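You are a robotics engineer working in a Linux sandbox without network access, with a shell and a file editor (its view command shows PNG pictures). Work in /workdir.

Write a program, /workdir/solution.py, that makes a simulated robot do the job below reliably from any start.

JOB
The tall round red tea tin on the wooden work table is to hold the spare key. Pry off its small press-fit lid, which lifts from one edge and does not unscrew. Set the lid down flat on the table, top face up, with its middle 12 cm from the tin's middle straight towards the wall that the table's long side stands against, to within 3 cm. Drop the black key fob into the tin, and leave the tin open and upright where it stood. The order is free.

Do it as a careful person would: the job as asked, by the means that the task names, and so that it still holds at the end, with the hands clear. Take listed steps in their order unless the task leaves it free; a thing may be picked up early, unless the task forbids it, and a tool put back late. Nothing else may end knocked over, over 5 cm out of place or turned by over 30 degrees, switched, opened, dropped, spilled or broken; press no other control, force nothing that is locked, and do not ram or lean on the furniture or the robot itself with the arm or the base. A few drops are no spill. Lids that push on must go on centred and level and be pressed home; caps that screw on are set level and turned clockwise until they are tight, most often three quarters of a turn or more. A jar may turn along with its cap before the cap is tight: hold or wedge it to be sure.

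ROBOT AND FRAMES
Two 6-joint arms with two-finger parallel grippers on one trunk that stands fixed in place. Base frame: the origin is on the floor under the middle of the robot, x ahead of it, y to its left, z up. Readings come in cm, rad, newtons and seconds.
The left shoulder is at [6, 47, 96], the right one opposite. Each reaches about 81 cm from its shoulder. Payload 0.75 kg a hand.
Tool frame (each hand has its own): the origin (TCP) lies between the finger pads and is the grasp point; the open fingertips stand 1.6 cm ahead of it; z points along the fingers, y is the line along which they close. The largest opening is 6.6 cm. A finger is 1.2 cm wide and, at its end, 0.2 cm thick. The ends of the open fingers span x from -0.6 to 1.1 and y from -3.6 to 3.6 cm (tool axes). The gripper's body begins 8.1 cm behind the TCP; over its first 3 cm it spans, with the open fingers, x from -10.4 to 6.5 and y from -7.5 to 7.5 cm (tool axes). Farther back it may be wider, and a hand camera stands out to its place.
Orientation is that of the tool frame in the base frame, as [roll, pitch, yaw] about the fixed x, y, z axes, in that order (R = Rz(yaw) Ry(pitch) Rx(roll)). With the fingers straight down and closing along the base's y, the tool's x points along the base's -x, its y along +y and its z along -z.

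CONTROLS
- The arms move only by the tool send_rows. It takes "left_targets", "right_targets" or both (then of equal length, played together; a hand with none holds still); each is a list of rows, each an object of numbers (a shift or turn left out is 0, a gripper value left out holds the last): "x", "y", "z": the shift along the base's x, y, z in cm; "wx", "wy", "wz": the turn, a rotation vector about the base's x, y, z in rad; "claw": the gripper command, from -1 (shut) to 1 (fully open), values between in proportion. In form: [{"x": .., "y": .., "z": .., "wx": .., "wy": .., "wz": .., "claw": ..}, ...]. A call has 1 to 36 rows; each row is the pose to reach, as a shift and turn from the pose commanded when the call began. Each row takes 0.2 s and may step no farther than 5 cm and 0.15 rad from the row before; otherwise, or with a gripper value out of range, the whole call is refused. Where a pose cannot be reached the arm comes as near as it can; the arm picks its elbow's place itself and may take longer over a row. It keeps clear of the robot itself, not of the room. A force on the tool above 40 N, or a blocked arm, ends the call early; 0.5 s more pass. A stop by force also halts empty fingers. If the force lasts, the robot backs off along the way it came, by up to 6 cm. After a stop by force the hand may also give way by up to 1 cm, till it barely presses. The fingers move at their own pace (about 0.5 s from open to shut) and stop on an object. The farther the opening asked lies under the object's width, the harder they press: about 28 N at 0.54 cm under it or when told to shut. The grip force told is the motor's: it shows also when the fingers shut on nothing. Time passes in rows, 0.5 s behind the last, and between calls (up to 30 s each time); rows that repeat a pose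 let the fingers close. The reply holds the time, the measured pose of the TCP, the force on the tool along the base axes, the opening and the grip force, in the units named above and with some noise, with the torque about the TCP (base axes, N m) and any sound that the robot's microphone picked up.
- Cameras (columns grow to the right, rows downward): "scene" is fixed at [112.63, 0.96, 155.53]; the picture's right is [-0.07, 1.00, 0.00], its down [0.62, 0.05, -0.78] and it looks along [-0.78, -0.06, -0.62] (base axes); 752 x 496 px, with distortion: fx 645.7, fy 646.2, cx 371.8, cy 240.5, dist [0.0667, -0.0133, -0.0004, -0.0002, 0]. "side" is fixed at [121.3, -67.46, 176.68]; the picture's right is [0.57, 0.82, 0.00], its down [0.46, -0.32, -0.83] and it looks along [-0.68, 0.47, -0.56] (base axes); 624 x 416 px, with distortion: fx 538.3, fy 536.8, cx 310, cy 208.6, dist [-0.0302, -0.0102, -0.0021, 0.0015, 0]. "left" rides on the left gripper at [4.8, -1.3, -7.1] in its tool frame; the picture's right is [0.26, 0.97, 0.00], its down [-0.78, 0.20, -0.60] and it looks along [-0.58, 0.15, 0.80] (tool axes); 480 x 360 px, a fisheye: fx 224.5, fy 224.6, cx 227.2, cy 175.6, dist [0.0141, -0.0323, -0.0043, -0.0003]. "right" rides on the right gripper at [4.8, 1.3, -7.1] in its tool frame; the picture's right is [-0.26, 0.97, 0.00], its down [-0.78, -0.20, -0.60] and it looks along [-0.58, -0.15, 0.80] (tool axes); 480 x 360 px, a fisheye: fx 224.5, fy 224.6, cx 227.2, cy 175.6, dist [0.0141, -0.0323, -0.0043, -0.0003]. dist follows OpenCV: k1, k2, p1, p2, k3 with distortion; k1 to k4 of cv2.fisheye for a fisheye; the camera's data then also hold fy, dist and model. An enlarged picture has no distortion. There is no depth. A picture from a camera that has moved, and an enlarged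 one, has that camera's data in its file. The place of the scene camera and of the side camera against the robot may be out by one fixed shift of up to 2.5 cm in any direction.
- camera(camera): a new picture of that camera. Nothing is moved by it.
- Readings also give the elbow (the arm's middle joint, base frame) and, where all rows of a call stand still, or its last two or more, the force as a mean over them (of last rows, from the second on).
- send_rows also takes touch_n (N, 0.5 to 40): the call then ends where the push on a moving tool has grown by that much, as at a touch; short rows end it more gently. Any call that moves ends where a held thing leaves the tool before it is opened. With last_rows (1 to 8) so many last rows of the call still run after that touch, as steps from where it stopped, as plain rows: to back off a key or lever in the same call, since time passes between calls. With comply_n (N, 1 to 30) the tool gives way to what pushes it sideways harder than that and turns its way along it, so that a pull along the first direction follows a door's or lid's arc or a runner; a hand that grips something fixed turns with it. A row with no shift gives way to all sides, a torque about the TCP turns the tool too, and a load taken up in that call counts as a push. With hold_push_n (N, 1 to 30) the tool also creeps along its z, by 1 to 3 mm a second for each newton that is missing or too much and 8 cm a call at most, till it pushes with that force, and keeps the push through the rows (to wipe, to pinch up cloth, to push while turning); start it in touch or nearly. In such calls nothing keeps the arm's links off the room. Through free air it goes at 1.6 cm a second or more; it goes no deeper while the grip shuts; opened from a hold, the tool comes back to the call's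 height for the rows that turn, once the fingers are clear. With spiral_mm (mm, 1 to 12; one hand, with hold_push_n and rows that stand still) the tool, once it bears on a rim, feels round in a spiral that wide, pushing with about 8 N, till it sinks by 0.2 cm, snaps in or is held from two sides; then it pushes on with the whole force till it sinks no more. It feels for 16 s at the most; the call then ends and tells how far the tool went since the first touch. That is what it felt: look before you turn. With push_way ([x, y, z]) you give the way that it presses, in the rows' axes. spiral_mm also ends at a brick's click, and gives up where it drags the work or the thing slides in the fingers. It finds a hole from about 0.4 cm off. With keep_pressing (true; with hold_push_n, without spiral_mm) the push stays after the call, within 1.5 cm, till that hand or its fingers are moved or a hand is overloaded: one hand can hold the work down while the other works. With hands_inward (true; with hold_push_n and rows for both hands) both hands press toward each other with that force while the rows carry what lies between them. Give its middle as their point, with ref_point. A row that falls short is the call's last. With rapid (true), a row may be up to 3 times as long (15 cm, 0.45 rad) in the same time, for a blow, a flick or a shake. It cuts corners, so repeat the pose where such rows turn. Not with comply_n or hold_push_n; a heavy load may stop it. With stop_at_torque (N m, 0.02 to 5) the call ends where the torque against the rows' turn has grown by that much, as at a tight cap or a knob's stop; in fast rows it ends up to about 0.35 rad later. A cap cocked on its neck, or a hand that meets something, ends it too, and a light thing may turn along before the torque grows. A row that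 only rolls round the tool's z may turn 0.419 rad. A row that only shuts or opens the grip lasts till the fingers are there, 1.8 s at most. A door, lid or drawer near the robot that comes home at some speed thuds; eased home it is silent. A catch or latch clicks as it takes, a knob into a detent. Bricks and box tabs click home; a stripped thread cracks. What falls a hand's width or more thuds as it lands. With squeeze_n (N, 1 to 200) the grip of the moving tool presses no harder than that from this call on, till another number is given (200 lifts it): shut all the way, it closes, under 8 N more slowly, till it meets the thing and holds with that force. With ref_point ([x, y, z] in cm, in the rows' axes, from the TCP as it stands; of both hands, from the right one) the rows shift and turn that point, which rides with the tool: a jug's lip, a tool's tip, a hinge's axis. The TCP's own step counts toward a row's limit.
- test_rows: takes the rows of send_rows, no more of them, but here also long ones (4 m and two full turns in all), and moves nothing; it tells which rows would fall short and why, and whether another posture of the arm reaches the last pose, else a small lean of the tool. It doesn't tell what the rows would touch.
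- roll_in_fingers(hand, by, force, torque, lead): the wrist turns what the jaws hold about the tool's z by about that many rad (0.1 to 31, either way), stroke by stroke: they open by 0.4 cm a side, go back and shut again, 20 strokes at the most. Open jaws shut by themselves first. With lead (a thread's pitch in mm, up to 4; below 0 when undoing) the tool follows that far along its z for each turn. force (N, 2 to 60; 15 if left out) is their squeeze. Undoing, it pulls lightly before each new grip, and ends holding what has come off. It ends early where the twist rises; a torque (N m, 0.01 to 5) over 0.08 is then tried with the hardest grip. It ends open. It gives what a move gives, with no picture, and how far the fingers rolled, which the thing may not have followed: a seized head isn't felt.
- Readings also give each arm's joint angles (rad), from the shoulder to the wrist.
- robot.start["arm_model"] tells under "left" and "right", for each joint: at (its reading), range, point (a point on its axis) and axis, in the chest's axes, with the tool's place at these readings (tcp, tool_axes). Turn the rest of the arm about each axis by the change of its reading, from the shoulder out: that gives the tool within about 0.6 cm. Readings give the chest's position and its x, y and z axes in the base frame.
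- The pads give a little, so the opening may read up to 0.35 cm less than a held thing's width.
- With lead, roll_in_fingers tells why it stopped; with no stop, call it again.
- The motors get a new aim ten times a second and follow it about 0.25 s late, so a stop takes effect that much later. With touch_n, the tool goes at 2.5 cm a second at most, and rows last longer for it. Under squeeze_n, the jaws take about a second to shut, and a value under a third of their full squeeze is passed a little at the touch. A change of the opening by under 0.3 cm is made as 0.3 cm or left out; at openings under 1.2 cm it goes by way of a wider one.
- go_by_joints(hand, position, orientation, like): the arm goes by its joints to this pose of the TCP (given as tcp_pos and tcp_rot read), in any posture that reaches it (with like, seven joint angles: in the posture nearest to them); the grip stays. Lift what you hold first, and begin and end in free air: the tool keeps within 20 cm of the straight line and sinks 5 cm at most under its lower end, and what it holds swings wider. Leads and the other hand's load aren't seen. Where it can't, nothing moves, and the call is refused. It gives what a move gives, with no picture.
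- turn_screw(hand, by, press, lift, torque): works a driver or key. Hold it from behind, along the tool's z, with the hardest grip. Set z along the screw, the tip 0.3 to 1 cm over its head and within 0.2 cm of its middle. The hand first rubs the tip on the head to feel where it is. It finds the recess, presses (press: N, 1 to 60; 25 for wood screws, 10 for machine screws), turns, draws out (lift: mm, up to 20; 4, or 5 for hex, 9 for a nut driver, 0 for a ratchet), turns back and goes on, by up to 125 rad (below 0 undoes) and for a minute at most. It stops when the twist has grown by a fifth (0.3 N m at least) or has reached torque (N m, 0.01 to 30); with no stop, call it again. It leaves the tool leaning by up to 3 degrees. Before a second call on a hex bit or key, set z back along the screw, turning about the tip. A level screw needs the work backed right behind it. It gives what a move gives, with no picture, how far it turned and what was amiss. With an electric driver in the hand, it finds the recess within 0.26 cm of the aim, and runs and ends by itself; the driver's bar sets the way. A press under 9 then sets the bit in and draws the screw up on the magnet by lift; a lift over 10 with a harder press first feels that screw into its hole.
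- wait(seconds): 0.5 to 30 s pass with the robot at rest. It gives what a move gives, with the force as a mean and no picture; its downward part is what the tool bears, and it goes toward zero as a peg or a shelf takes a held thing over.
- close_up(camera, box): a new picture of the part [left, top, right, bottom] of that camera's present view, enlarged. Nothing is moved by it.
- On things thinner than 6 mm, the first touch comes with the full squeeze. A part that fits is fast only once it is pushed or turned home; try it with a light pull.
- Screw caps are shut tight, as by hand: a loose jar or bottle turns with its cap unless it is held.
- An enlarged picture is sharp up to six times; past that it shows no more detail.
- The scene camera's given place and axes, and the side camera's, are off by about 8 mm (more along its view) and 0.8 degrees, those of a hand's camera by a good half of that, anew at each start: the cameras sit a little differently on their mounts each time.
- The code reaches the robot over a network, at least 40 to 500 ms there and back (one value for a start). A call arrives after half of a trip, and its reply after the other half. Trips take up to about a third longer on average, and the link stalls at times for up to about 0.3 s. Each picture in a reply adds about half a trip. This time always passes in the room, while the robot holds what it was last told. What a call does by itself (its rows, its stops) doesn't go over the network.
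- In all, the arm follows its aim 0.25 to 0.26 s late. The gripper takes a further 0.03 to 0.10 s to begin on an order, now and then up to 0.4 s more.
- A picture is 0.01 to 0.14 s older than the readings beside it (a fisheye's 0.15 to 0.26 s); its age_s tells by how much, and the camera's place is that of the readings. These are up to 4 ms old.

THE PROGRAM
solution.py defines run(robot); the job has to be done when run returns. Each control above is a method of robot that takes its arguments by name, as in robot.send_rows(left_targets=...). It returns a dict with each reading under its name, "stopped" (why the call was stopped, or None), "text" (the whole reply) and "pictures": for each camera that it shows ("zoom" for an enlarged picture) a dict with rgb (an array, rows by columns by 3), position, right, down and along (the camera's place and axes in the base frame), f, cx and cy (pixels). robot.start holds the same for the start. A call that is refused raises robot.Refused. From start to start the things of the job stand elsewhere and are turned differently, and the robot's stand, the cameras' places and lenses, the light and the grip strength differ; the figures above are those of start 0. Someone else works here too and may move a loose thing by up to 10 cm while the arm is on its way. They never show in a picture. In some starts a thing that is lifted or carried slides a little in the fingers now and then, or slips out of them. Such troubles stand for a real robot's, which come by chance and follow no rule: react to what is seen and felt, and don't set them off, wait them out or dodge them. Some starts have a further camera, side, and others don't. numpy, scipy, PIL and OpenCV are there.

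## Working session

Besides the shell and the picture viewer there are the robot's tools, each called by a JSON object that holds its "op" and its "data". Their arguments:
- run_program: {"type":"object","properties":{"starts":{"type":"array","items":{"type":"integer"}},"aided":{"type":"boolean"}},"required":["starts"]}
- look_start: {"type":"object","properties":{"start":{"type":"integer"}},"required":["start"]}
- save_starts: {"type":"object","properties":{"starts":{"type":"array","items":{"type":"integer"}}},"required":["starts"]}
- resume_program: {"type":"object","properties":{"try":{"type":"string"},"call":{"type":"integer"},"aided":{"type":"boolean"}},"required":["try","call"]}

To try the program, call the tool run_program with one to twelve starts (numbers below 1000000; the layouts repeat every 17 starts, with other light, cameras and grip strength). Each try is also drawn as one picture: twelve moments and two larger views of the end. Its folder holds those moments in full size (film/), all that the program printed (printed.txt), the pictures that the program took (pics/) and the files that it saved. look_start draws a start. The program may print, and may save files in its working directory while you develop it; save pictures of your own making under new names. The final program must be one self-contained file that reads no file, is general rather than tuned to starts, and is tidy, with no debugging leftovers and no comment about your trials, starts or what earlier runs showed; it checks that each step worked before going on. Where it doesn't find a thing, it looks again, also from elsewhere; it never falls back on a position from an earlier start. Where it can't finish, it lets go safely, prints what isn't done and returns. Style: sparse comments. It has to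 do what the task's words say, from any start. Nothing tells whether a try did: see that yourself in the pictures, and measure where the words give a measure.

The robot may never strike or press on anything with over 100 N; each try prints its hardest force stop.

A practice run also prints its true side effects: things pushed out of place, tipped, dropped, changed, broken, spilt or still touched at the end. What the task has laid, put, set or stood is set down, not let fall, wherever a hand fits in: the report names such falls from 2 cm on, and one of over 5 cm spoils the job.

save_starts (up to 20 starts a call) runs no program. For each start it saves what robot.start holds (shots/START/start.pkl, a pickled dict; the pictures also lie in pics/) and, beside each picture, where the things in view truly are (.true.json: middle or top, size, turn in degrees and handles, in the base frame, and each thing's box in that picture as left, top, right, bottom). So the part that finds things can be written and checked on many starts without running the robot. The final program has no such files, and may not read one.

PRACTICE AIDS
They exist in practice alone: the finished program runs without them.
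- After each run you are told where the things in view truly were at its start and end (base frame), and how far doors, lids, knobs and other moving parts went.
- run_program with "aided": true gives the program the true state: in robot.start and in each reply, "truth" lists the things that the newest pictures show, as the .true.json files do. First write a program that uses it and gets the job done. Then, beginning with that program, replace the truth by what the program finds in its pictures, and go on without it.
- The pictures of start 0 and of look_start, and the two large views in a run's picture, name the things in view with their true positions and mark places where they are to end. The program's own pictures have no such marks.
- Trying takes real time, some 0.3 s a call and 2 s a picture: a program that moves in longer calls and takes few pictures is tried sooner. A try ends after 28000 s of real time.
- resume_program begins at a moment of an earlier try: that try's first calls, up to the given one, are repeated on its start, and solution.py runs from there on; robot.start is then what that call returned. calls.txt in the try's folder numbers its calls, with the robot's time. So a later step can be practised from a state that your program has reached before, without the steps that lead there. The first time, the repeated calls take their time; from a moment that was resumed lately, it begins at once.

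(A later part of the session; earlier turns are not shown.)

```bash
cd /workdir/dev; cat x.py; cat p_job.py
```

```text
def run(robot):
    j=Job(_Spy(robot)); j.opened=True
    j.survey()
    j.turn_lid(); j.park(); j.survey()
def grip_pose(place, frame, way, depth):
    """Tool pose for a way (azimuth, lean, flipped) of gripping, with the fingertips that deep under the place."""
    axes = leaning(*way)
    lowest = (FINGER_EDGES[1] @ axes[2]).min()
    return place - frame @ (axes @ PAD * LEVEL + (lowest + depth) * UP), frame @ axes


def lid_landing(spot, way, azimuth, on_edge=False):
    """Tool pose that stands a lid gripped that way on a spot of the table, as it lay or turned on its edge."""
    p, axes = grip_pose(np.zeros(3), np.eye(3), way, LID_GRIP)
    landing = leaning(azimuth, np.pi / 2 - way[1], not way[2]) if on_edge else leaning(azimuth, *way[1:])
    return spot + (LID_RADIUS if on_edge else LID_HEIGHT / 2) * UP + landing @ (p @ axes), landing


def raised(p, axes):
    """The pose with the pads at the same place and the fingers straight down."""
    upright = turn(unit(np.cross(axes[:, 2], -UP)) * np.arccos(-axes[2, 2])) @ axes
    return p + (axes - upright) @ PAD, upright


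def tilt_of(axes):
    return turn(np.cross(UP, axes[:, 2]))


class Job:
    AZIMUTHS = np.arange(-12, 12) * np.pi / 12

    def __init__(self, robot):
        self.room, self.troubles = Room(), (Trouble, robot.Refused)
        self.arms = left, right = [Arm(robot, hand, self.room) for hand in ("left", "right")]
        left.other, right.other = right, left
        for arm in self.arms:
            arm.camera = Camera(robot, arm.hand, self.arms, arm)
        self.fixed = [Camera(robot, name, self.arms) for name in ("scene", "side") if name in robot.start["pictures"]]
        self.tin = self.lid = self.fob = self.tin_by_hand = None
        self.opened = self.dropped = False
        self.lid_moves = 0

    # Looking around

    def outlooks(self, thorough):
        """Cameras with their views: the fixed ones, then, if thorough, those of the hands from above the table."""
        for camera in self.fixed:
            if camera not in self.views:
                if self.tin:
                    camera.register(self.tin)
                self.views[camera] = camera.view()
            yield camera, self.views[camera]
        for (x, inwards), arm in product([(45, 25), (40, 45), (62, 25), (35, 5)] * thorough, self.arms):
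            target = np.array([x, arm.shoulder[1] - np.sign(arm.shoulder[1]) * inwards, TABLE_TOP])
            way = unit((target - arm.shoulder) * LEVEL)
            pose = target - 14 * way + 30 * UP, leaning(np.arctan2(way[1], way[0]), 0)
            arm.other.park()
            if np.isfinite(arm.strain(*pose)):
                arm.travel(*pose)
                yield arm.camera, arm.camera.view()

    def find(self, shapes, guesses, thorough=True):
        """The first guess in any view that a close-up bears out as one of the shapes."""
        for camera, view in self.outlooks(thorough):
            loose = 0.06 if camera.arm else 0.015
            reach = [4, 4, 0.5 if self.tin and not camera.arm else 4]
            if self.tin:
                view.hide(self.tin.place + TIN_HULL)
            near = [(place, axes) for place, axes in guesses(view)
                    if min(np.linalg.norm(place - arm.shoulder) for arm in self.arms) < 82]
            for place, axes in near[:3]:
                close = camera.view(place, shapes[0].radius + 4)
                if self.tin:
                    close.hide(self.tin.place + TIN_HULL)
                fits = [fit(close, Sighting(shape, place, axes), reach, (loose, loose, shape.turns[2])) for shape in shapes]
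                for seen in sorted(fits, key=lambda seen: -seen.match):
                    if seen.match > 0.78 and seen.shown > 0.5 and seen.doubt < 0.6:
                        if seen.shape in TINS or on_wood(close, seen):
                            return seen

    def survey(self):
        self.views, self.tin = {}, None
        tin = self.find(TINS, tin_guesses)
        if tin is None:
            raise Trouble("the tin is not to be seen standing on the table")
        if self.tin_by_hand is not None and np.linalg.norm(self.tin_by_hand - tin.place) < 5:
            tin = tin._replace(place=self.tin_by_hand)
        self.tin = Sighting(tin.shape, tin.place * LEVEL + (TABLE_TOP + TIN_HEIGHT) * UP)
        self.views, self.tin_by_hand = {}, None
        self.room.things = {"tin": self.tin}
        for thorough in (False, True):
            if self.room.wall is None:
                views = [view for _, view in self.outlooks(thorough)] + [arm.camera.view() for arm in self.arms]
                self.room.wall = find_wall(views, self.tin.place)
        if self.room.wall is None:
            raise Trouble("the table's long side is not to be seen")
        self.lid = (self.opened or tin.shape is OPEN_TIN) and self.find([LOOSE_LID], lid_guesses)
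        self.opened = bool(self.lid) or (self.opened and tin.shape is OPEN_TIN)
        self.tin = self.tin._replace(shape=OPEN_TIN if self.opened else CLOSED_TIN)
        self.fob = self.find(FOBS, fob_guesses, thorough=not self.dropped)
        self.dropped = self.dropped and not self.fob
        self.room.things = {seen.shape.name: seen for seen in (self.tin, self.lid, self.fob) if seen}
        self.park()

    def note_tin(self, seen):
        self.tin = self.room.things["tin"] = seen
        self.tin_by_hand = seen.place

    def park(self):
        for arm in sorted(self.arms, key=lambda arm: -np.linalg.norm(arm.p - arm.home[0])):
            arm.park()

    def lid_goal(self):
        return (self.tin.place + LID_DISTANCE * self.room.wall[0]) * LEVEL + TABLE_TOP * UP

    # Gripping

    def take(self, arm, seen, pose_for, width):
        """Closes in on a thing under the eye of the hand camera and grips it. Returns its last sighting.
        What lies on the table is gripped with the fingertips just above the height at which they feel the table."""
        name, radius = seen.shape.name, seen.shape.radius
        shapes = FOBS if seen.shape in FOBS else [seen.shape]
        p, axes = pose_for(seen)
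        arm.travel(p - 9 * axes[:, 2], axes)
        view = arm.camera.view(seen.place, radius + 4)
        seen = track(view, [seen._replace(shape=shape) for shape in shapes], 4.5)
        if name != "tin" and not on_wood(view, seen):
            raise Trouble(f"what lies there is not the {name}")
        for standoff, above, within in ((3.5, 0, 0.5), (0, 0.9 * (name != "tin"), 0.22)):
            for _ in range(4):
                p, axes = pose_for(seen)
                if np.isinf(arm.strain(p, axes, name, allowance=0.7)):
                    raise Trouble(f"the {name} cannot be taken this way")
                way = (p - standoff * axes[:, 2] + above * UP - arm.p) @ tilt_of(seen.axes)
                if np.linalg.norm(way * SLACK) < within:
                    break
                arm.settle(arm.p + way, axes, within * 0.7)
                seen = track(arm.camera.view(seen.place, radius), [seen._replace(shape=shape) for shape in shapes], 1.5)
        if above and arm.lower(2.2):
            arm.line(arm.p + 0.2 * UP)
        arm.grip(-1)
        if abs(arm.opening - width) > 0.5:
            raise Trouble(f"the fingers have missed the {name}")
        return seen

    # The lid

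    def plan_lid(self, place, handling, spots, on_edge=False):
        """The best arm and way to grip the lid, with the spot and the azimuth at which to set it down."""
        def landing_cost(p, axes):
            cost = arm.strain(p, axes, "lid")
            if np.isfinite(cost):
                cost += arm.strain(p + 10 * UP, axes, "lid") + (on_edge and arm.strain(*raised(p, axes), "lid"))
            return cost

        best, least = None, np.inf
        for arm, lean, flipped in product(self.arms, (0, 0.2, 0.35, 0.5, 0.65, 0.8), (False, True)):
            if lean ** 2 + 0.2 * flipped >= least:
                continue
            landings = [(landing_cost(*pose), inverse(*pose, arm.shoulder), spot, azimuth)
                        for spot, azimuth in product(spots, self.AZIMUTHS)
                        for pose in [lid_landing(spot, (0, lean, flipped), azimuth, on_edge)]]
            for way in product(self.AZIMUTHS, [lean], [flipped]):
                p, axes = grip_pose(place, np.eye(3), way, LID_GRIP)
                cost = lean ** 2 + 0.2 * flipped + arm.strain(p, axes, handling)
                if cost < least:
                    cost += arm.strain(p + 4 * UP, axes, handling) + arm.strain(p - 9 * axes[:, 2], axes) / 2
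                    start = inverse(p, axes, arm.shoulder)
                    for landing, end, spot, azimuth in landings:
                        total = cost + landing + 0.03 * np.abs(end - start).sum()
                        if total < least:
                            best, least = (arm, way, spot, azimuth), total
        if best is None:
            raise Trouble("neither arm can take the lid to its place")
        return best

    def open_tin(self):
        arm, way, _, azimuth = self.plan_lid(self.tin.place + LID_SEAT * UP, "tin", [self.lid_goal()])
        arm.sounds = []
        self.note_tin(self.take(arm, self.tin, lambda seen: grip_pose(
            seen.place + LID_SEAT * seen.axes[:, 2], seen.axes, way, LID_GRIP), 5.3))
        p, axes, height = arm.p, arm.axes, self.tin.place[2]
        lid = (self.tin.place + LID_SEAT * self.tin.axes[:, 2] - p) @ axes
        popped = self.pry(arm)
        arm.line(arm.p + UP, step=0.4, free=False)
        arm.settle(p + 3 * UP, axes, 0.4)
        view = arm.camera.view(self.tin.place - 2 * UP, 7)
        view.hide(arm.p + arm.axes @ lid + LID, margin=10)
        tin = fit(view, self.tin._replace(shape=OPEN_TIN), 2)
        if tin.match > 0.6 and tin.doubt < 0.5 and abs(tin.place[2] - height) < 1.2:
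            self.note_tin(tin)
        elif not popped:
            arm.settle(p + UP, axes, 0.3)
            arm.lower(2.5)
            raise Trouble("the lid does not come off")
        self.opened = True
        arm.carry(arm.p + arm.axes @ lid + LID_CORE, 1.6)
        arm.rest = lid_landing(self.lid_goal() * LEVEL + (height - TIN_HEIGHT) * UP, way, azimuth)
        arm.set_down()

    def pry(self, arm):
        """Tips the gripped lid so that one edge lifts. Meanwhile the hand bears down and works against any drift,
        which keeps the tin standing in its place. Returns whether the lid was heard to come loose."""
        def loose():
            return [sound for sound in arm.sounds if sound in ("pop", "snap")][-1:] == ["pop"]

        mouth, axes = self.tin.place, arm.axes
        pivot = (mouth - arm.p) @ axes
        hinge = unit(np.cross(axes[:, 1], UP))
        hinge *= min((1, -1), key=lambda side: arm.strain(arm.p, turn(0.25 * side * hinge) @ axes, "tin"))
        for way, press in ((hinge, 22), (-hinge, 25), (hinge, 28)):
            shifted, turned = np.zeros(3), 0.0
            while not loose() and turned < 0.4 and turn_between(axes, arm.axes) @ way < 0.27:
                at = arm.p + arm.axes @ pivot
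                deeper = arm.force[2] < press and shifted[2] > -7
                shift = np.clip(mouth - at, -0.6, 0.6) * LEVEL - 0.5 * deeper * UP
                angle = 0.03 * (turned > 0 or not deeper or arm.force[2] > press - 3)
                arm.nudge(shift, angle * way, at)
                shifted, turned = shifted + shift, turned + angle
            if shifted.any():
                arm.nudge(-shifted, -(0.8 if loose() else 1) * turned * way, arm.p + arm.axes @ pivot)
        return loose()

    def take_lid(self, spots, on_edge=False):
        arm, way, spot, azimuth = self.plan_lid(self.lid.place, "lid", spots, on_edge)
        lid = self.take(arm, self.lid, lambda seen: grip_pose(seen.place, seen.axes, way, LID_GRIP), 5.3)
        del self.room.things["lid"]
        arm.carry(lid.place + LID_CORE, 1.6)
        arm.rest = lid_landing(spot * LEVEL + (lid.place[2] - LID_HEIGHT / 2) * UP, way, azimuth, on_edge)
        arm.line(arm.p + 4 * UP)
        return arm

    def move_lid(self):
        arm = self.take_lid([self.lid_goal()])
        self.lid_moves += 1
        arm.set_down()

    def turn_lid(self):
        """Stands the lid on its edge, grips it anew from above and tips it on until it lies the other way up."""
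        arm = self.take_lid([self.lid_goal(), self.lid.place * LEVEL + TABLE_TOP * UP], on_edge=True)
        axes = arm.rest[1]
        arm.set_down(leave=False)
        p = arm.p
        arm.line(*raised(p, axes))
        arm.settle(*raised(p, axes), 0.25)
        arm.grip(-1)
        arm.rest = p, axes
        arm.line(arm.p + 4 * UP)
        arm.set_down()

    # The fob

    def fob_grip(self, seen, way):
        """The fob is taken behind its middle; the end towards which the fingers lean goes in first."""
        return grip_pose(seen.place - FOB_GRIP[0] * np.cos(way[0]) * seen.axes[:, 0], seen.axes, way, FOB_GRIP[1])

    def plan_insertion(self, arm, tip, lead):
        """Cost and tool axes for lowering the fob into the mouth; its tip and the way it points are in tool axes."""
        best = np.inf, None
        upright = rot_y(np.pi - np.arctan2(lead[0], lead[2]))
        for azimuth, slant in product(self.AZIMUTHS, (0, -0.15, 0.15)):
            axes = rot_z(azimuth) @ rot_y(slant) @ upright
            p = self.tin.place - axes @ tip
            cost = 25 * slant ** 2 + arm.strain(p - FOB_DEPTH * UP, axes, "tin")
            if cost < best[0]:
                cost += arm.strain(p + 5 * UP, axes, "tin") + 0.02 * np.abs(inverse(p, axes, arm.shoulder)[3:]).sum()
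                best = min(best, (cost, axes), key=lambda option: option[0])
        return best

    def plan_fob(self):
        best, least = None, np.inf
        for arm, azimuth, lean, flipped in product(self.arms, (0, np.pi), (0.1, 0.2, 0.3, 0.4, 0.5), (True, False)):
            p, axes = self.fob_grip(self.fob, (azimuth, lean, flipped))
            cost = arm.strain(p, axes, "fob") + 3 * (lean - 0.3) ** 2
            if cost < least:
                lead = np.cos(azimuth) * self.fob.axes[:, 0]
                cost += arm.strain(p - 9 * axes[:, 2], axes) / 2
                cost += self.plan_insertion(arm, (self.fob.place + FOB_HALF[0] * lead - p) @ axes, lead @ axes)[0]
            if cost < least:
                best, least = (arm, (azimuth, lean, flipped)), cost
        return best

    def drop_fob(self):
        plan = self.plan_fob()
        if plan is None:
            raise Trouble("neither arm can take the fob to the tin")
        arm, way = plan
        fob = self.take(arm, self.fob, partial(self.fob_grip, way=way), 3.3)
        del self.room.things["fob"]
        arm.rest = arm.p, arm.axes
        shape = fob.shape._replace(edges=partial(fob.shape.edges, held=True), turns=(0.06, 0.25, 0.05))
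        held = Sighting(shape, (fob.place - arm.p) @ arm.axes * [1, 0, 1], arm.axes.T @ fob.axes @ rot_z(way[0]))
        arm.line(arm.p + 4 * UP)
        self.insert(arm, self.look_at_held(arm, arm.camera.view(arm.p + arm.axes @ held.place, 6), held))

    def look_at_held(self, arm, view, held):
        """Finds the fob, which may have swung between the pads, and masks it. Its pose is given in tool axes."""
        swings = [arm.axes @ rot_y(angle) for angle in (0, 0.3, -0.3, 0.6, -0.6)]
        seen = track(view, [Sighting(held.shape, arm.p + arm.axes @ PAD + swing @ (held.place - PAD), swing @ held.axes)
                            for swing in swings], 1.5)
        view.hide(seen.place + FOB @ seen.axes.T)
        arm.carry(seen.place + np.outer([-4.5, -2, 0, 2, 4.5], seen.axes[:, 0]), 1.8)
        return Sighting(held.shape, (seen.place - arm.p) @ arm.axes, arm.axes.T @ seen.axes)

    def insert(self, arm, held):
        """Steers the tip of the held fob into the mouth by sight and lets go once it is well inside."""
        tin, reach, planned, offsets = self.tin, 3.5, np.zeros(3), [0, 0.3, -0.3, 0, 0.5, -0.5]
        for _ in range(24):
            if np.linalg.norm(held.axes[:, 0] - planned) > 0.15:
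                planned, tip = held.axes[:, 0], held.place + FOB_HALF[0] * held.axes[:, 0]
                _, axes = self.plan_insertion(arm, tip, planned)
                if axes is None:
                    raise Trouble("the fob cannot be brought over the tin")
                arm.travel(tin.place + 5 * UP - axes @ tip, axes)
            view = arm.camera.view((tin.place + arm.p + arm.axes @ held.place) / 2, 8)
            held = self.look_at_held(arm, view, held)
            tin, reach = track(view, [tin], reach, doubt=reach / 3.5), 1.5
            if np.linalg.norm(held.axes[:, 0] - planned) > 0.15:
                continue
            lead = unit(axes @ (arm.axes @ held.axes[:, 0] @ tin.axes @ axes * [1, 0, 1]))
            tip = (arm.p + arm.axes @ (held.place + FOB_HALF[0] * held.axes[:, 0]) - tin.place) @ tin.axes
            miss = tip - lead * tip[2] / lead[2] - offsets[0] * axes[:, 1]
            if tip[2] > 1.4 and np.linalg.norm(miss) < 1:
                height = max(tip[2] - 1.5, 0.9)
            elif np.linalg.norm(miss) > 0.4:
                height = max(tip[2], 2.2)
            elif arm.lower(tip[2] + FOB_DEPTH - 0.2, lead, through=arm.p - miss):
                arm.line(arm.p - 3 * lead)
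                offsets.append(offsets.pop(0))
                continue
            else:
                arm.release()
                self.dropped = True
                return arm.line(arm.p + 4 * UP)
            arm.line(arm.p - miss + lead * (height - tip[2]) / lead[2], axes, step=0.5)
        raise Trouble("the fob does not go into the tin's mouth")

    # The whole job

    def undone(self):
        """What is left to do, each with the step that does it, if the things for that have been found."""
        steps = []
        if not self.opened:
            steps.append(("the tin is not open", self.open_tin))
        if not self.dropped:
            steps.append(("the fob is not in the tin", self.opened and self.fob and self.drop_fob))
        if not self.lid or np.linalg.norm((self.lid.place - self.lid_goal()) * LEVEL) > 1.9 + 0.4 * self.lid_moves:
            steps.append(("the lid is not at its place", self.lid and self.move_lid))
        return steps

    def work(self):
        """Looks at the table and takes the next step, until a look shows that all is done."""
        tries, left = Counter(), ["the tin has not been found"]
        for _ in range(20):
            try:
                self.park()
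                self.survey()
                left = [text for text, _ in self.undone()]
                step = next((step for _, step in self.undone() if step and tries[step] < 7), None)
                tries[step] += 1
                if not left or tries[None] > 1:
                    break
                if step:
                    step()
            except self.troubles as trouble:
                print("Trying again:", trouble)
        for arm, action in product(self.arms, (Arm.park, Arm.let_go, Arm.park)):
            with suppress(*self.troubles):
                action(arm)
        print("Not done: " + "; ".join(left) if left else "Done.")


def run(robot):
    Job(robot).work()
```

```bash
cd /workdir/dev; cat p_head.py p_kin2.py p_arm2.py
```

```text
"""Opens a tea tin, lays its lid aside and drops a key fob in. Lengths are in cm, angles in rad."""
import re
from collections import Counter, namedtuple
from contextlib import suppress
from functools import cached_property, partial
from itertools import product

import cv2
import numpy as np
from scipy import ndimage
from scipy.optimize import least_squares
from scipy.spatial.transform import Rotation

UP = np.array([0.0, 0.0, 1.0])
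LEVEL = np.array([1.0, 1.0, 0.0])
ROW_KEYS = ("x", "y", "z", "wx", "wy", "wz")

UPPER_ARM, FOREARM, HAND, ELBOW_BEND = 30.594, 30.0, 20.0, np.arctan2(6, 30)
PLATFORM_FRONT, PLATFORM_TOP = 16.0, 83.5
OPEN = 6.6
BEARING = 16.0
SLACK = np.array([1.0, 1.0, 0.5])
PAD = np.array([0.45, 0.0, 0.9])
FINGER_EDGES = np.array([[(-1.88, 0.525, -3.26), (-0.046, 0, 1.55)], [(-0.046, 0, 1.55), (0.93, 0, 1.55)],
                         [(0.93, 0.167, 1.55), (1.56, 1.72, -1.76)]])
FINGER_ROOT = np.array([(1.6, 0.3, -1.76), (1.9, 3.4, -4), (1.9, 4.2, -5.2), (2, 0.8, -6.5), (-2.3, 0.8, -7)])

TABLE_TOP = 78.0
TIN_RADIUS, TIN_HEIGHT, NECK_RADIUS = 4.4, 18.6, 2.43
LID_RADIUS, LID_HEIGHT, LID_SEAT = 2.7, 2.2, -0.7
FOB_HALF = np.array([3.41, 1.7, 0.75])
LID_DISTANCE = 12.0
LID_GRIP, FOB_GRIP, FOB_DEPTH = 0.6, (1.0, 0.55), 2.2

CELL = 0.25
GRID = np.stack(np.meshgrid(np.arange(10, 120, CELL), np.arange(-80, 80, CELL), indexing="ij"), -1)


class Trouble(Exception):
    pass


def unit(v):
    v = np.asarray(v, float)
    return v / np.linalg.norm(v, axis=-1, keepdims=True)


def turn(vector):
    return Rotation.from_rotvec(vector).as_matrix()


def turn_between(start, end):
    return Rotation.from_matrix(end @ start.T).as_rotvec()


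def rot_y(a):
    c, s = np.cos(a), np.sin(a)
    return np.array([[c, 0, s], [0, 1, 0], [-s, 0, c]])


def rot_z(a):
    c, s = np.cos(a), np.sin(a)
    return np.array([[c, -s, 0], [s, c, 0], [0, 0, 1]])


def leaning(azimuth, lean, flipped=False):
    """Tool axes with the fingers leaning from straight down towards the azimuth and closing level.
    The hand camera is under the fingers, or over them if flipped."""
    return rot_z(azimuth) @ rot_y(np.pi - lean) @ rot_z(np.pi * flipped)


def forward(q, shoulder):
    """TCP, tool axes and elbow for the joint angles q."""
    elbow = shoulder + UPPER_ARM * (rot_z(q[0]) @ rot_y(q[1] + ELBOW_BEND))[:, 2]
    forearm = rot_z(q[0]) @ rot_y(q[1] + q[2])
    axes = forearm @ rot_z(q[3]) @ rot_y(q[4]) @ rot_z(q[5])
    return elbow + FOREARM * forearm[:, 2] + HAND * axes[:, 2], axes, elbow


def inverse(p, axes, shoulder, reach=UPPER_ARM + FOREARM - 0.02):
    """Joint angles with the elbow up and the wrist bent forwards, as near to the pose as the wrist reaches."""
    w = p - HAND * axes[:, 2] - shoulder
    d = np.clip(np.linalg.norm(w), 5, reach)
    lift = np.arccos((UPPER_ARM ** 2 + d * d - FOREARM ** 2) / (2 * UPPER_ARM * d))
    fold = np.pi - np.arccos((UPPER_ARM ** 2 + FOREARM ** 2 - d * d) / (2 * UPPER_ARM * FOREARM))
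    q0 = np.arctan2(w[1], w[0])
    q1 = np.arctan2(np.hypot(w[0], w[1]), w[2]) - lift - ELBOW_BEND
    q2 = fold + ELBOW_BEND
    m = (rot_z(q0) @ rot_y(q1 + q2)).T @ axes
    return np.array([q0, q1, q2, np.arctan2(m[1, 2], m[0, 2]), np.arccos(np.clip(m[2, 2], -1, 1)),
                     np.arctan2(m[2, 1], -m[2, 0])])


class Arm:
    """One arm. Its joints have dead play from friction, which every command makes up for."""

    def __init__(self, robot, hand, room):
        self.robot, self.hand, self.room = robot, hand, room
        self.shoulder = np.add(robot.start["arm_model"][hand]["point"][1], robot.start["chest position"])
        self.home = self.shoulder + [24, 0, 20], leaning(0, 0)
        self.other = self.camera = None
        self.load, self.rest = np.zeros((0, 4)), None
        self.unit_play = np.array([2.0, 13.0, 7.0, 3.0, 3.0, 3.5]) * 1e-3
        self.lag, self.side = np.zeros(6), np.zeros(6)
        self.sounds, self.random = [], np.random.default_rng(0)
        self.read(robot.start)

    def read(self, reply):
        self.p = np.array(reply[self.hand + "_tcp_pos"], float)
        self.axes = Rotation.from_euler("xyz", reply[self.hand + "_tcp_rot"]).as_matrix()
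        self.opening, self.force = reply[self.hand + "_opening"], reply[self.hand + "_wrist_force"]
        self.q = inverse(self.p, self.axes, self.shoulder)
        self.sounds += re.findall(r"\w+", " ".join(re.findall(r"^heard:(.*)", reply["text"], re.MULTILINE)))

    def balls(self, q, opening=None):
        p, axes, elbow = forward(q, self.shoulder)
        hand = np.r_[hand_balls(self.opening if opening is None else opening), self.load]
        forearm = np.linspace(p - HAND * axes[:, 2], elbow, 7)[1:]
        return np.r_[p + hand[:, :3] @ axes.T, forearm], np.r_[hand[:, 3], [3.5] * 6]

    def clearance(self, q, handling=None):
        """Least distance from anything; the fingers and their load may come near what they are handling."""
        centres, radii = self.balls(q, OPEN if handling else None)
        gaps = self.room.gaps(centres, radii)
        if handling:
            near = np.r_[0:8, len(radii) - 6 - len(self.load):len(radii) - 6]
            gaps[near] = self.room.gaps(centres[near] + 2 * UP, radii[near], ignore=handling)
        others, other_radii = self.other.balls(self.other.q)
        between = np.linalg.norm(centres[:, None] - others, axis=2) - radii[:, None] - other_radii
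        return min(gaps.min(), between.min() - 2)

    def strain(self, p, axes, handling=None, allowance=0.0):
        """How near a pose is to the arm's limits and to obstacles; infinite if it can't be taken."""
        reach = np.linalg.norm(p - HAND * axes[:, 2] - self.shoulder)
        q = inverse(p, axes, self.shoulder)
        slack = np.array([(59.6 + allowance - reach) / 4.5, (reach - 20) / 8, (1.19 - q[1]) / 0.15, (2.85 - abs(q[3])) / 0.6,
                          (q[4] - 0.3) / 0.45, (2.12 - q[4]) / 0.25, (2.85 - abs(q[5])) / 0.5, 1])
        if slack.min() > 0:
            slack[-1] = (self.clearance(q, handling) - 0.8 + allowance) / 2.5
        return 3 * (np.maximum(1 - slack, 0) ** 2).sum() if slack.min() > 0 else np.inf

    def play_factor(self, q):
        p, _, elbow = forward(q, self.shoulder)
        lever = np.linalg.norm((p + elbow - 2 * self.shoulder)[:2])
        return np.array([1, np.clip(0.25 + lever / 85, 0.55, 1.4), 1, 1, 1, 1])

    def send(self, rows, **options):
        reply = self.robot.send_rows(**{self.hand + "_targets": rows}, **options)
        self.read(reply)
        if reply["stopped"]:
            self.lag, self.side = np.zeros(6), np.zeros(6)
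            raise Trouble(f"the {self.hand} arm stopped: {reply['stopped']}")

    def nudge(self, shift, spin=(0, 0, 0), about=None):
        """Changes the command as it stands, whatever the arm is pressing on."""
        n = int(max(np.linalg.norm(shift) / 0.6, np.linalg.norm(spin) / 0.025)) + 1
        rows = [dict(zip(ROW_KEYS, (np.r_[shift, spin] * k / n).tolist())) for k in range(1, n + 1)]
        self.send(rows, **({} if about is None else {"ref_point": (about - self.p).tolist()}))

    def follow(self, path, free=True):
        for first in range(0, len(path), 12):
            part = path[first:first + 12]
            start, lag, last, rows = self.q, self.lag, self.q, []
            p0, axes0, _ = forward(start + lag, self.shoulder)
            for q in part:
                way = np.sign(q - last) * (np.abs(q - last) > 1.5e-3)
                lag = np.where(way == 0, lag, way * np.maximum(self.unit_play * self.play_factor(q), way * lag))
                last = np.where(way == 0, last, q)
                p, axes, _ = forward(q + lag, self.shoulder)
                rows.append(dict(zip(ROW_KEYS, np.r_[p - p0, turn_between(axes0, axes)].tolist())))
            self.send(rows)
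            self.note_play(lag + part[-1] - self.q, self.q - start, lag, free and len(path) <= 3)
            if np.linalg.norm(forward(part[-1], self.shoulder)[0] - self.p) > 3.5:
                raise Trouble(f"the {self.hand} arm does not follow its path")

    def note_play(self, lag, moved, aimed, learn):
        factor = self.play_factor(self.q)
        play = self.unit_play * factor
        sliding = np.abs(moved) > 3e-3
        way = np.sign(aimed)
        if learn:
            seen = np.where(sliding & (way * self.side < 0) & (way * moved > 0), 0.46 * (play + way * lag), play)
            self.unit_play = np.clip(0.5 * (play + seen) / factor, 1e-3, [0.006, 0.03, 0.018, 0.008, 0.008, 0.008])
            play = self.unit_play * factor
        self.side = np.where(sliding, way, self.side)
        self.lag = np.where(sliding, way * play, np.clip(lag, -2.2 * play - 2e-3, 2.2 * play + 2e-3))

    def line(self, p, axes=None, step=1.2, free=True):
        w = np.zeros(3) if axes is None else turn_between(self.axes, axes)
        n = int(max(np.linalg.norm(p - self.p) / step, np.linalg.norm(w) / 0.06)) + 1
        self.follow([inverse(self.p + (p - self.p) * k / n, turn(w * k / n) @ self.axes, self.shoulder)
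                     for k in range(1, n + 1)], free)

    def settle(self, p, axes, within):
        """Goes straight to a pose and corrects what is left of the way; height counts for less."""
        for _ in range(7):
            if np.linalg.norm((p - self.p) * SLACK) < within and np.linalg.norm(turn_between(self.axes, axes)) < 0.025:
                return
            self.line(p, axes)
            if self.force[2] > BEARING and self.p[2] > p[2]:
                raise Trouble(f"the {self.hand} hand has met something")
        if np.linalg.norm((p - self.p) * SLACK) > within + 0.4:
            raise Trouble(f"the {self.hand} hand does not get to its place")

    def sweep(self, start, end):
        """Joint angles from start to end in steps that make rows of a calm pace."""
        probe = [forward(q, self.shoulder) for q in np.linspace(start, end, 7)]
        n = max(max(np.linalg.norm(b[0] - a[0]) / 2.4, np.linalg.norm(turn_between(a[1], b[1])) / 0.09)
                for a, b in zip(probe, probe[1:]))
        return list(np.linspace(start, end, int(max(6 * n, np.abs(end - start).max() / 0.1)) + 2)[1:])

    def travel(self, p, axes):
        """Goes to a pose through free air, by the shortest clear detour if the direct way is not clear."""
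        goal = inverse(p, axes, self.shoulder)
        ends = [(forward(q, self.shoulder)[0], self.clearance(q) - 0.4) for q in (self.q, goal)]

        def clear(q, widening):
            at = forward(q, self.shoulder)[0]
            return self.clearance(q) > min(4.0, *(gap + widening * np.linalg.norm(at - end) for end, gap in ends))

        scatter = self.random.normal(size=(900, 2, 3)) * self.random.uniform(0, 7, (900, 1, 1))
        detours = sorted([self.p, p] + scatter + 25 * UP * self.random.random((900, 2, 1)) ** 2,
                         key=lambda stops: np.linalg.norm(np.diff([self.p, *stops, p], axis=0), axis=1).sum())
        for widening, detour in product((0.4, 0.25), [[], *detours]):
            stops = [inverse(at, turned, self.shoulder, reach=57) for at, turned in zip(detour, (self.axes, axes))]
            if all(clear(q, widening) and np.isfinite(self.strain(*forward(q, self.shoulder)[:2])) for q in stops):
                path = [q for a, b in zip([self.q, *stops], [*stops, goal]) for q in self.sweep(a, b)]
                if all(clear(q, widening) for q in path):
                    self.follow(path)
                    return self.settle(p, axes, within=0.6)
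        raise Trouble(f"the {self.hand} arm has no clear way")

    def grip(self, claw):
        self.send([{"claw": claw}] * 3)

    def lower(self, most, way=-UP, through=None):
        """Lowers the hand in small steps, keeping to the line through a point if one is given.
        Where the hand stops following the steps, it eases off and returns True."""
        moves = []
        while sum(moves) < most and len(moves) < 30:
            start = self.p
            aim = start if through is None else through + (start - through) @ way * way
            self.line(aim + 0.35 * way, free=False)
            moves.append((self.p - start) @ way)
            if self.force[2] > BEARING or (self.force[2] > 6 and len(moves) > 1 and sum(moves[-2:]) < 0.25):
                self.line(self.p - 0.1 * way, free=False)
                return True
        return False

    def carry(self, centres, radius):
        """Notes what the hand holds, as balls round these points."""
        self.load = np.c_[(centres - self.p) @ self.axes, np.full(len(centres), radius)]

    def release(self):
        self.grip(1)
        self.load, self.rest = np.zeros((0, 4)), None

    def set_down(self, leave=True):
        """Sets what the hand holds down at its rest."""
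        p, axes = self.rest
        self.travel(p + 5 * UP, axes)
        self.settle(p + 1.6 * UP, axes, 0.3)
        self.lower(4)
        self.release()
        if leave:
            self.line(self.p + 6 * UP)

    def let_go(self):
        """Lowers what the hand holds onto whatever lies below."""
        if self.rest is not None:
            any(self.lower(8) for _ in range(5))
            self.release()

    def park(self):
        holding = self.rest is not None and self.opening > 1
        if not holding and self.opening < OPEN - 0.3:
            self.release()
        if self.clearance(self.q) < 3:
            self.line(self.p + 5 * UP)
        if holding:
            self.set_down()
        if np.linalg.norm(self.p - self.home[0]) > 3:
            self.travel(*self.home)


class Camera:
    """A fixed camera, or that of the given arm. Its views have the robot masked out."""

    def __init__(self, robot, name, arms, arm=None):
        self.robot, self.name, self.arms, self.arm = robot, name, arms, arm
        self.shift = np.zeros(3)
        self.lens = self.mount = None

    def prepare(self):
        """Learns the lens. A hand camera sits a little off its told place, and the fingertips show by how much."""
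        arm, lens = self.arm, View(self.robot.camera(camera=self.name)["pictures"][self.name])
        if arm:
            shape = Shape("fingers", "dark", partial(finger_edges, opening=arm.opening), 5, (1e-4,) * 3)
            fingers = fit(lens, Sighting(shape, arm.p, arm.axes), 1.8)
            if fingers.match < 0.5:
                raise Trouble(f"the {self.name} camera does not show its fingers")
            self.shift = (arm.p - fingers.place) @ arm.axes
            self.mount = (lens.origin - arm.p) @ arm.axes, arm.axes.T @ lens.axes
        self.lens = lens

    def register(self, known):
        """Shifts a fixed camera so that it sees a thing where that is known to be."""
        seen = fit(self.view(known.place, known.shape.radius + 4), known, 5, (0.015, 0.015, 0.001))
        if seen.match > 0.7 and seen.shown > 0.4:
            self.shift += known.place - seen.place

    def view(self, point=None, radius=None):
        """The whole picture, or a close-up of what lies within the radius round the point."""
        arm = self.arm
        if self.lens is None:
            self.prepare()
        if arm:
            self.lens.origin, self.lens.axes = arm.p + arm.axes @ self.mount[0], arm.axes @ self.mount[1]
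        shift = arm.axes @ self.shift if arm else self.shift
        if point is None:
            view = View(self.robot.camera(camera=self.name)["pictures"][self.name])
        else:
            half = np.clip(radius * self.lens.pixels_per_cm(point - shift), 30, 150)
            middle = np.clip(self.lens.project(point - shift), half / 2, self.lens.size - half / 2)
            box = np.clip([middle - half, middle + half], 0, self.lens.size).astype(int).ravel().tolist()
            view = View(self.robot.close_up(camera=self.name, box=box)["pictures"]["zoom"])
        view.origin += shift
        self.mask(view)
        return view

    def mask(self, view):
        for arm in self.arms:
            if arm is self.arm:
                finger = np.r_[FINGER_EDGES.reshape(-1, 3), FINGER_ROOT] + [0, arm.opening / 2, 0]
                for side in (1, -1):
                    view.hide(arm.p + finger * [1, side, 1] @ arm.axes.T)
            else:
                for centre, radius in zip(*arm.balls(arm.q)):
                    view.hide(centre + rings((radius + 0.5, 0))[::4] @ view.axes.T)
```

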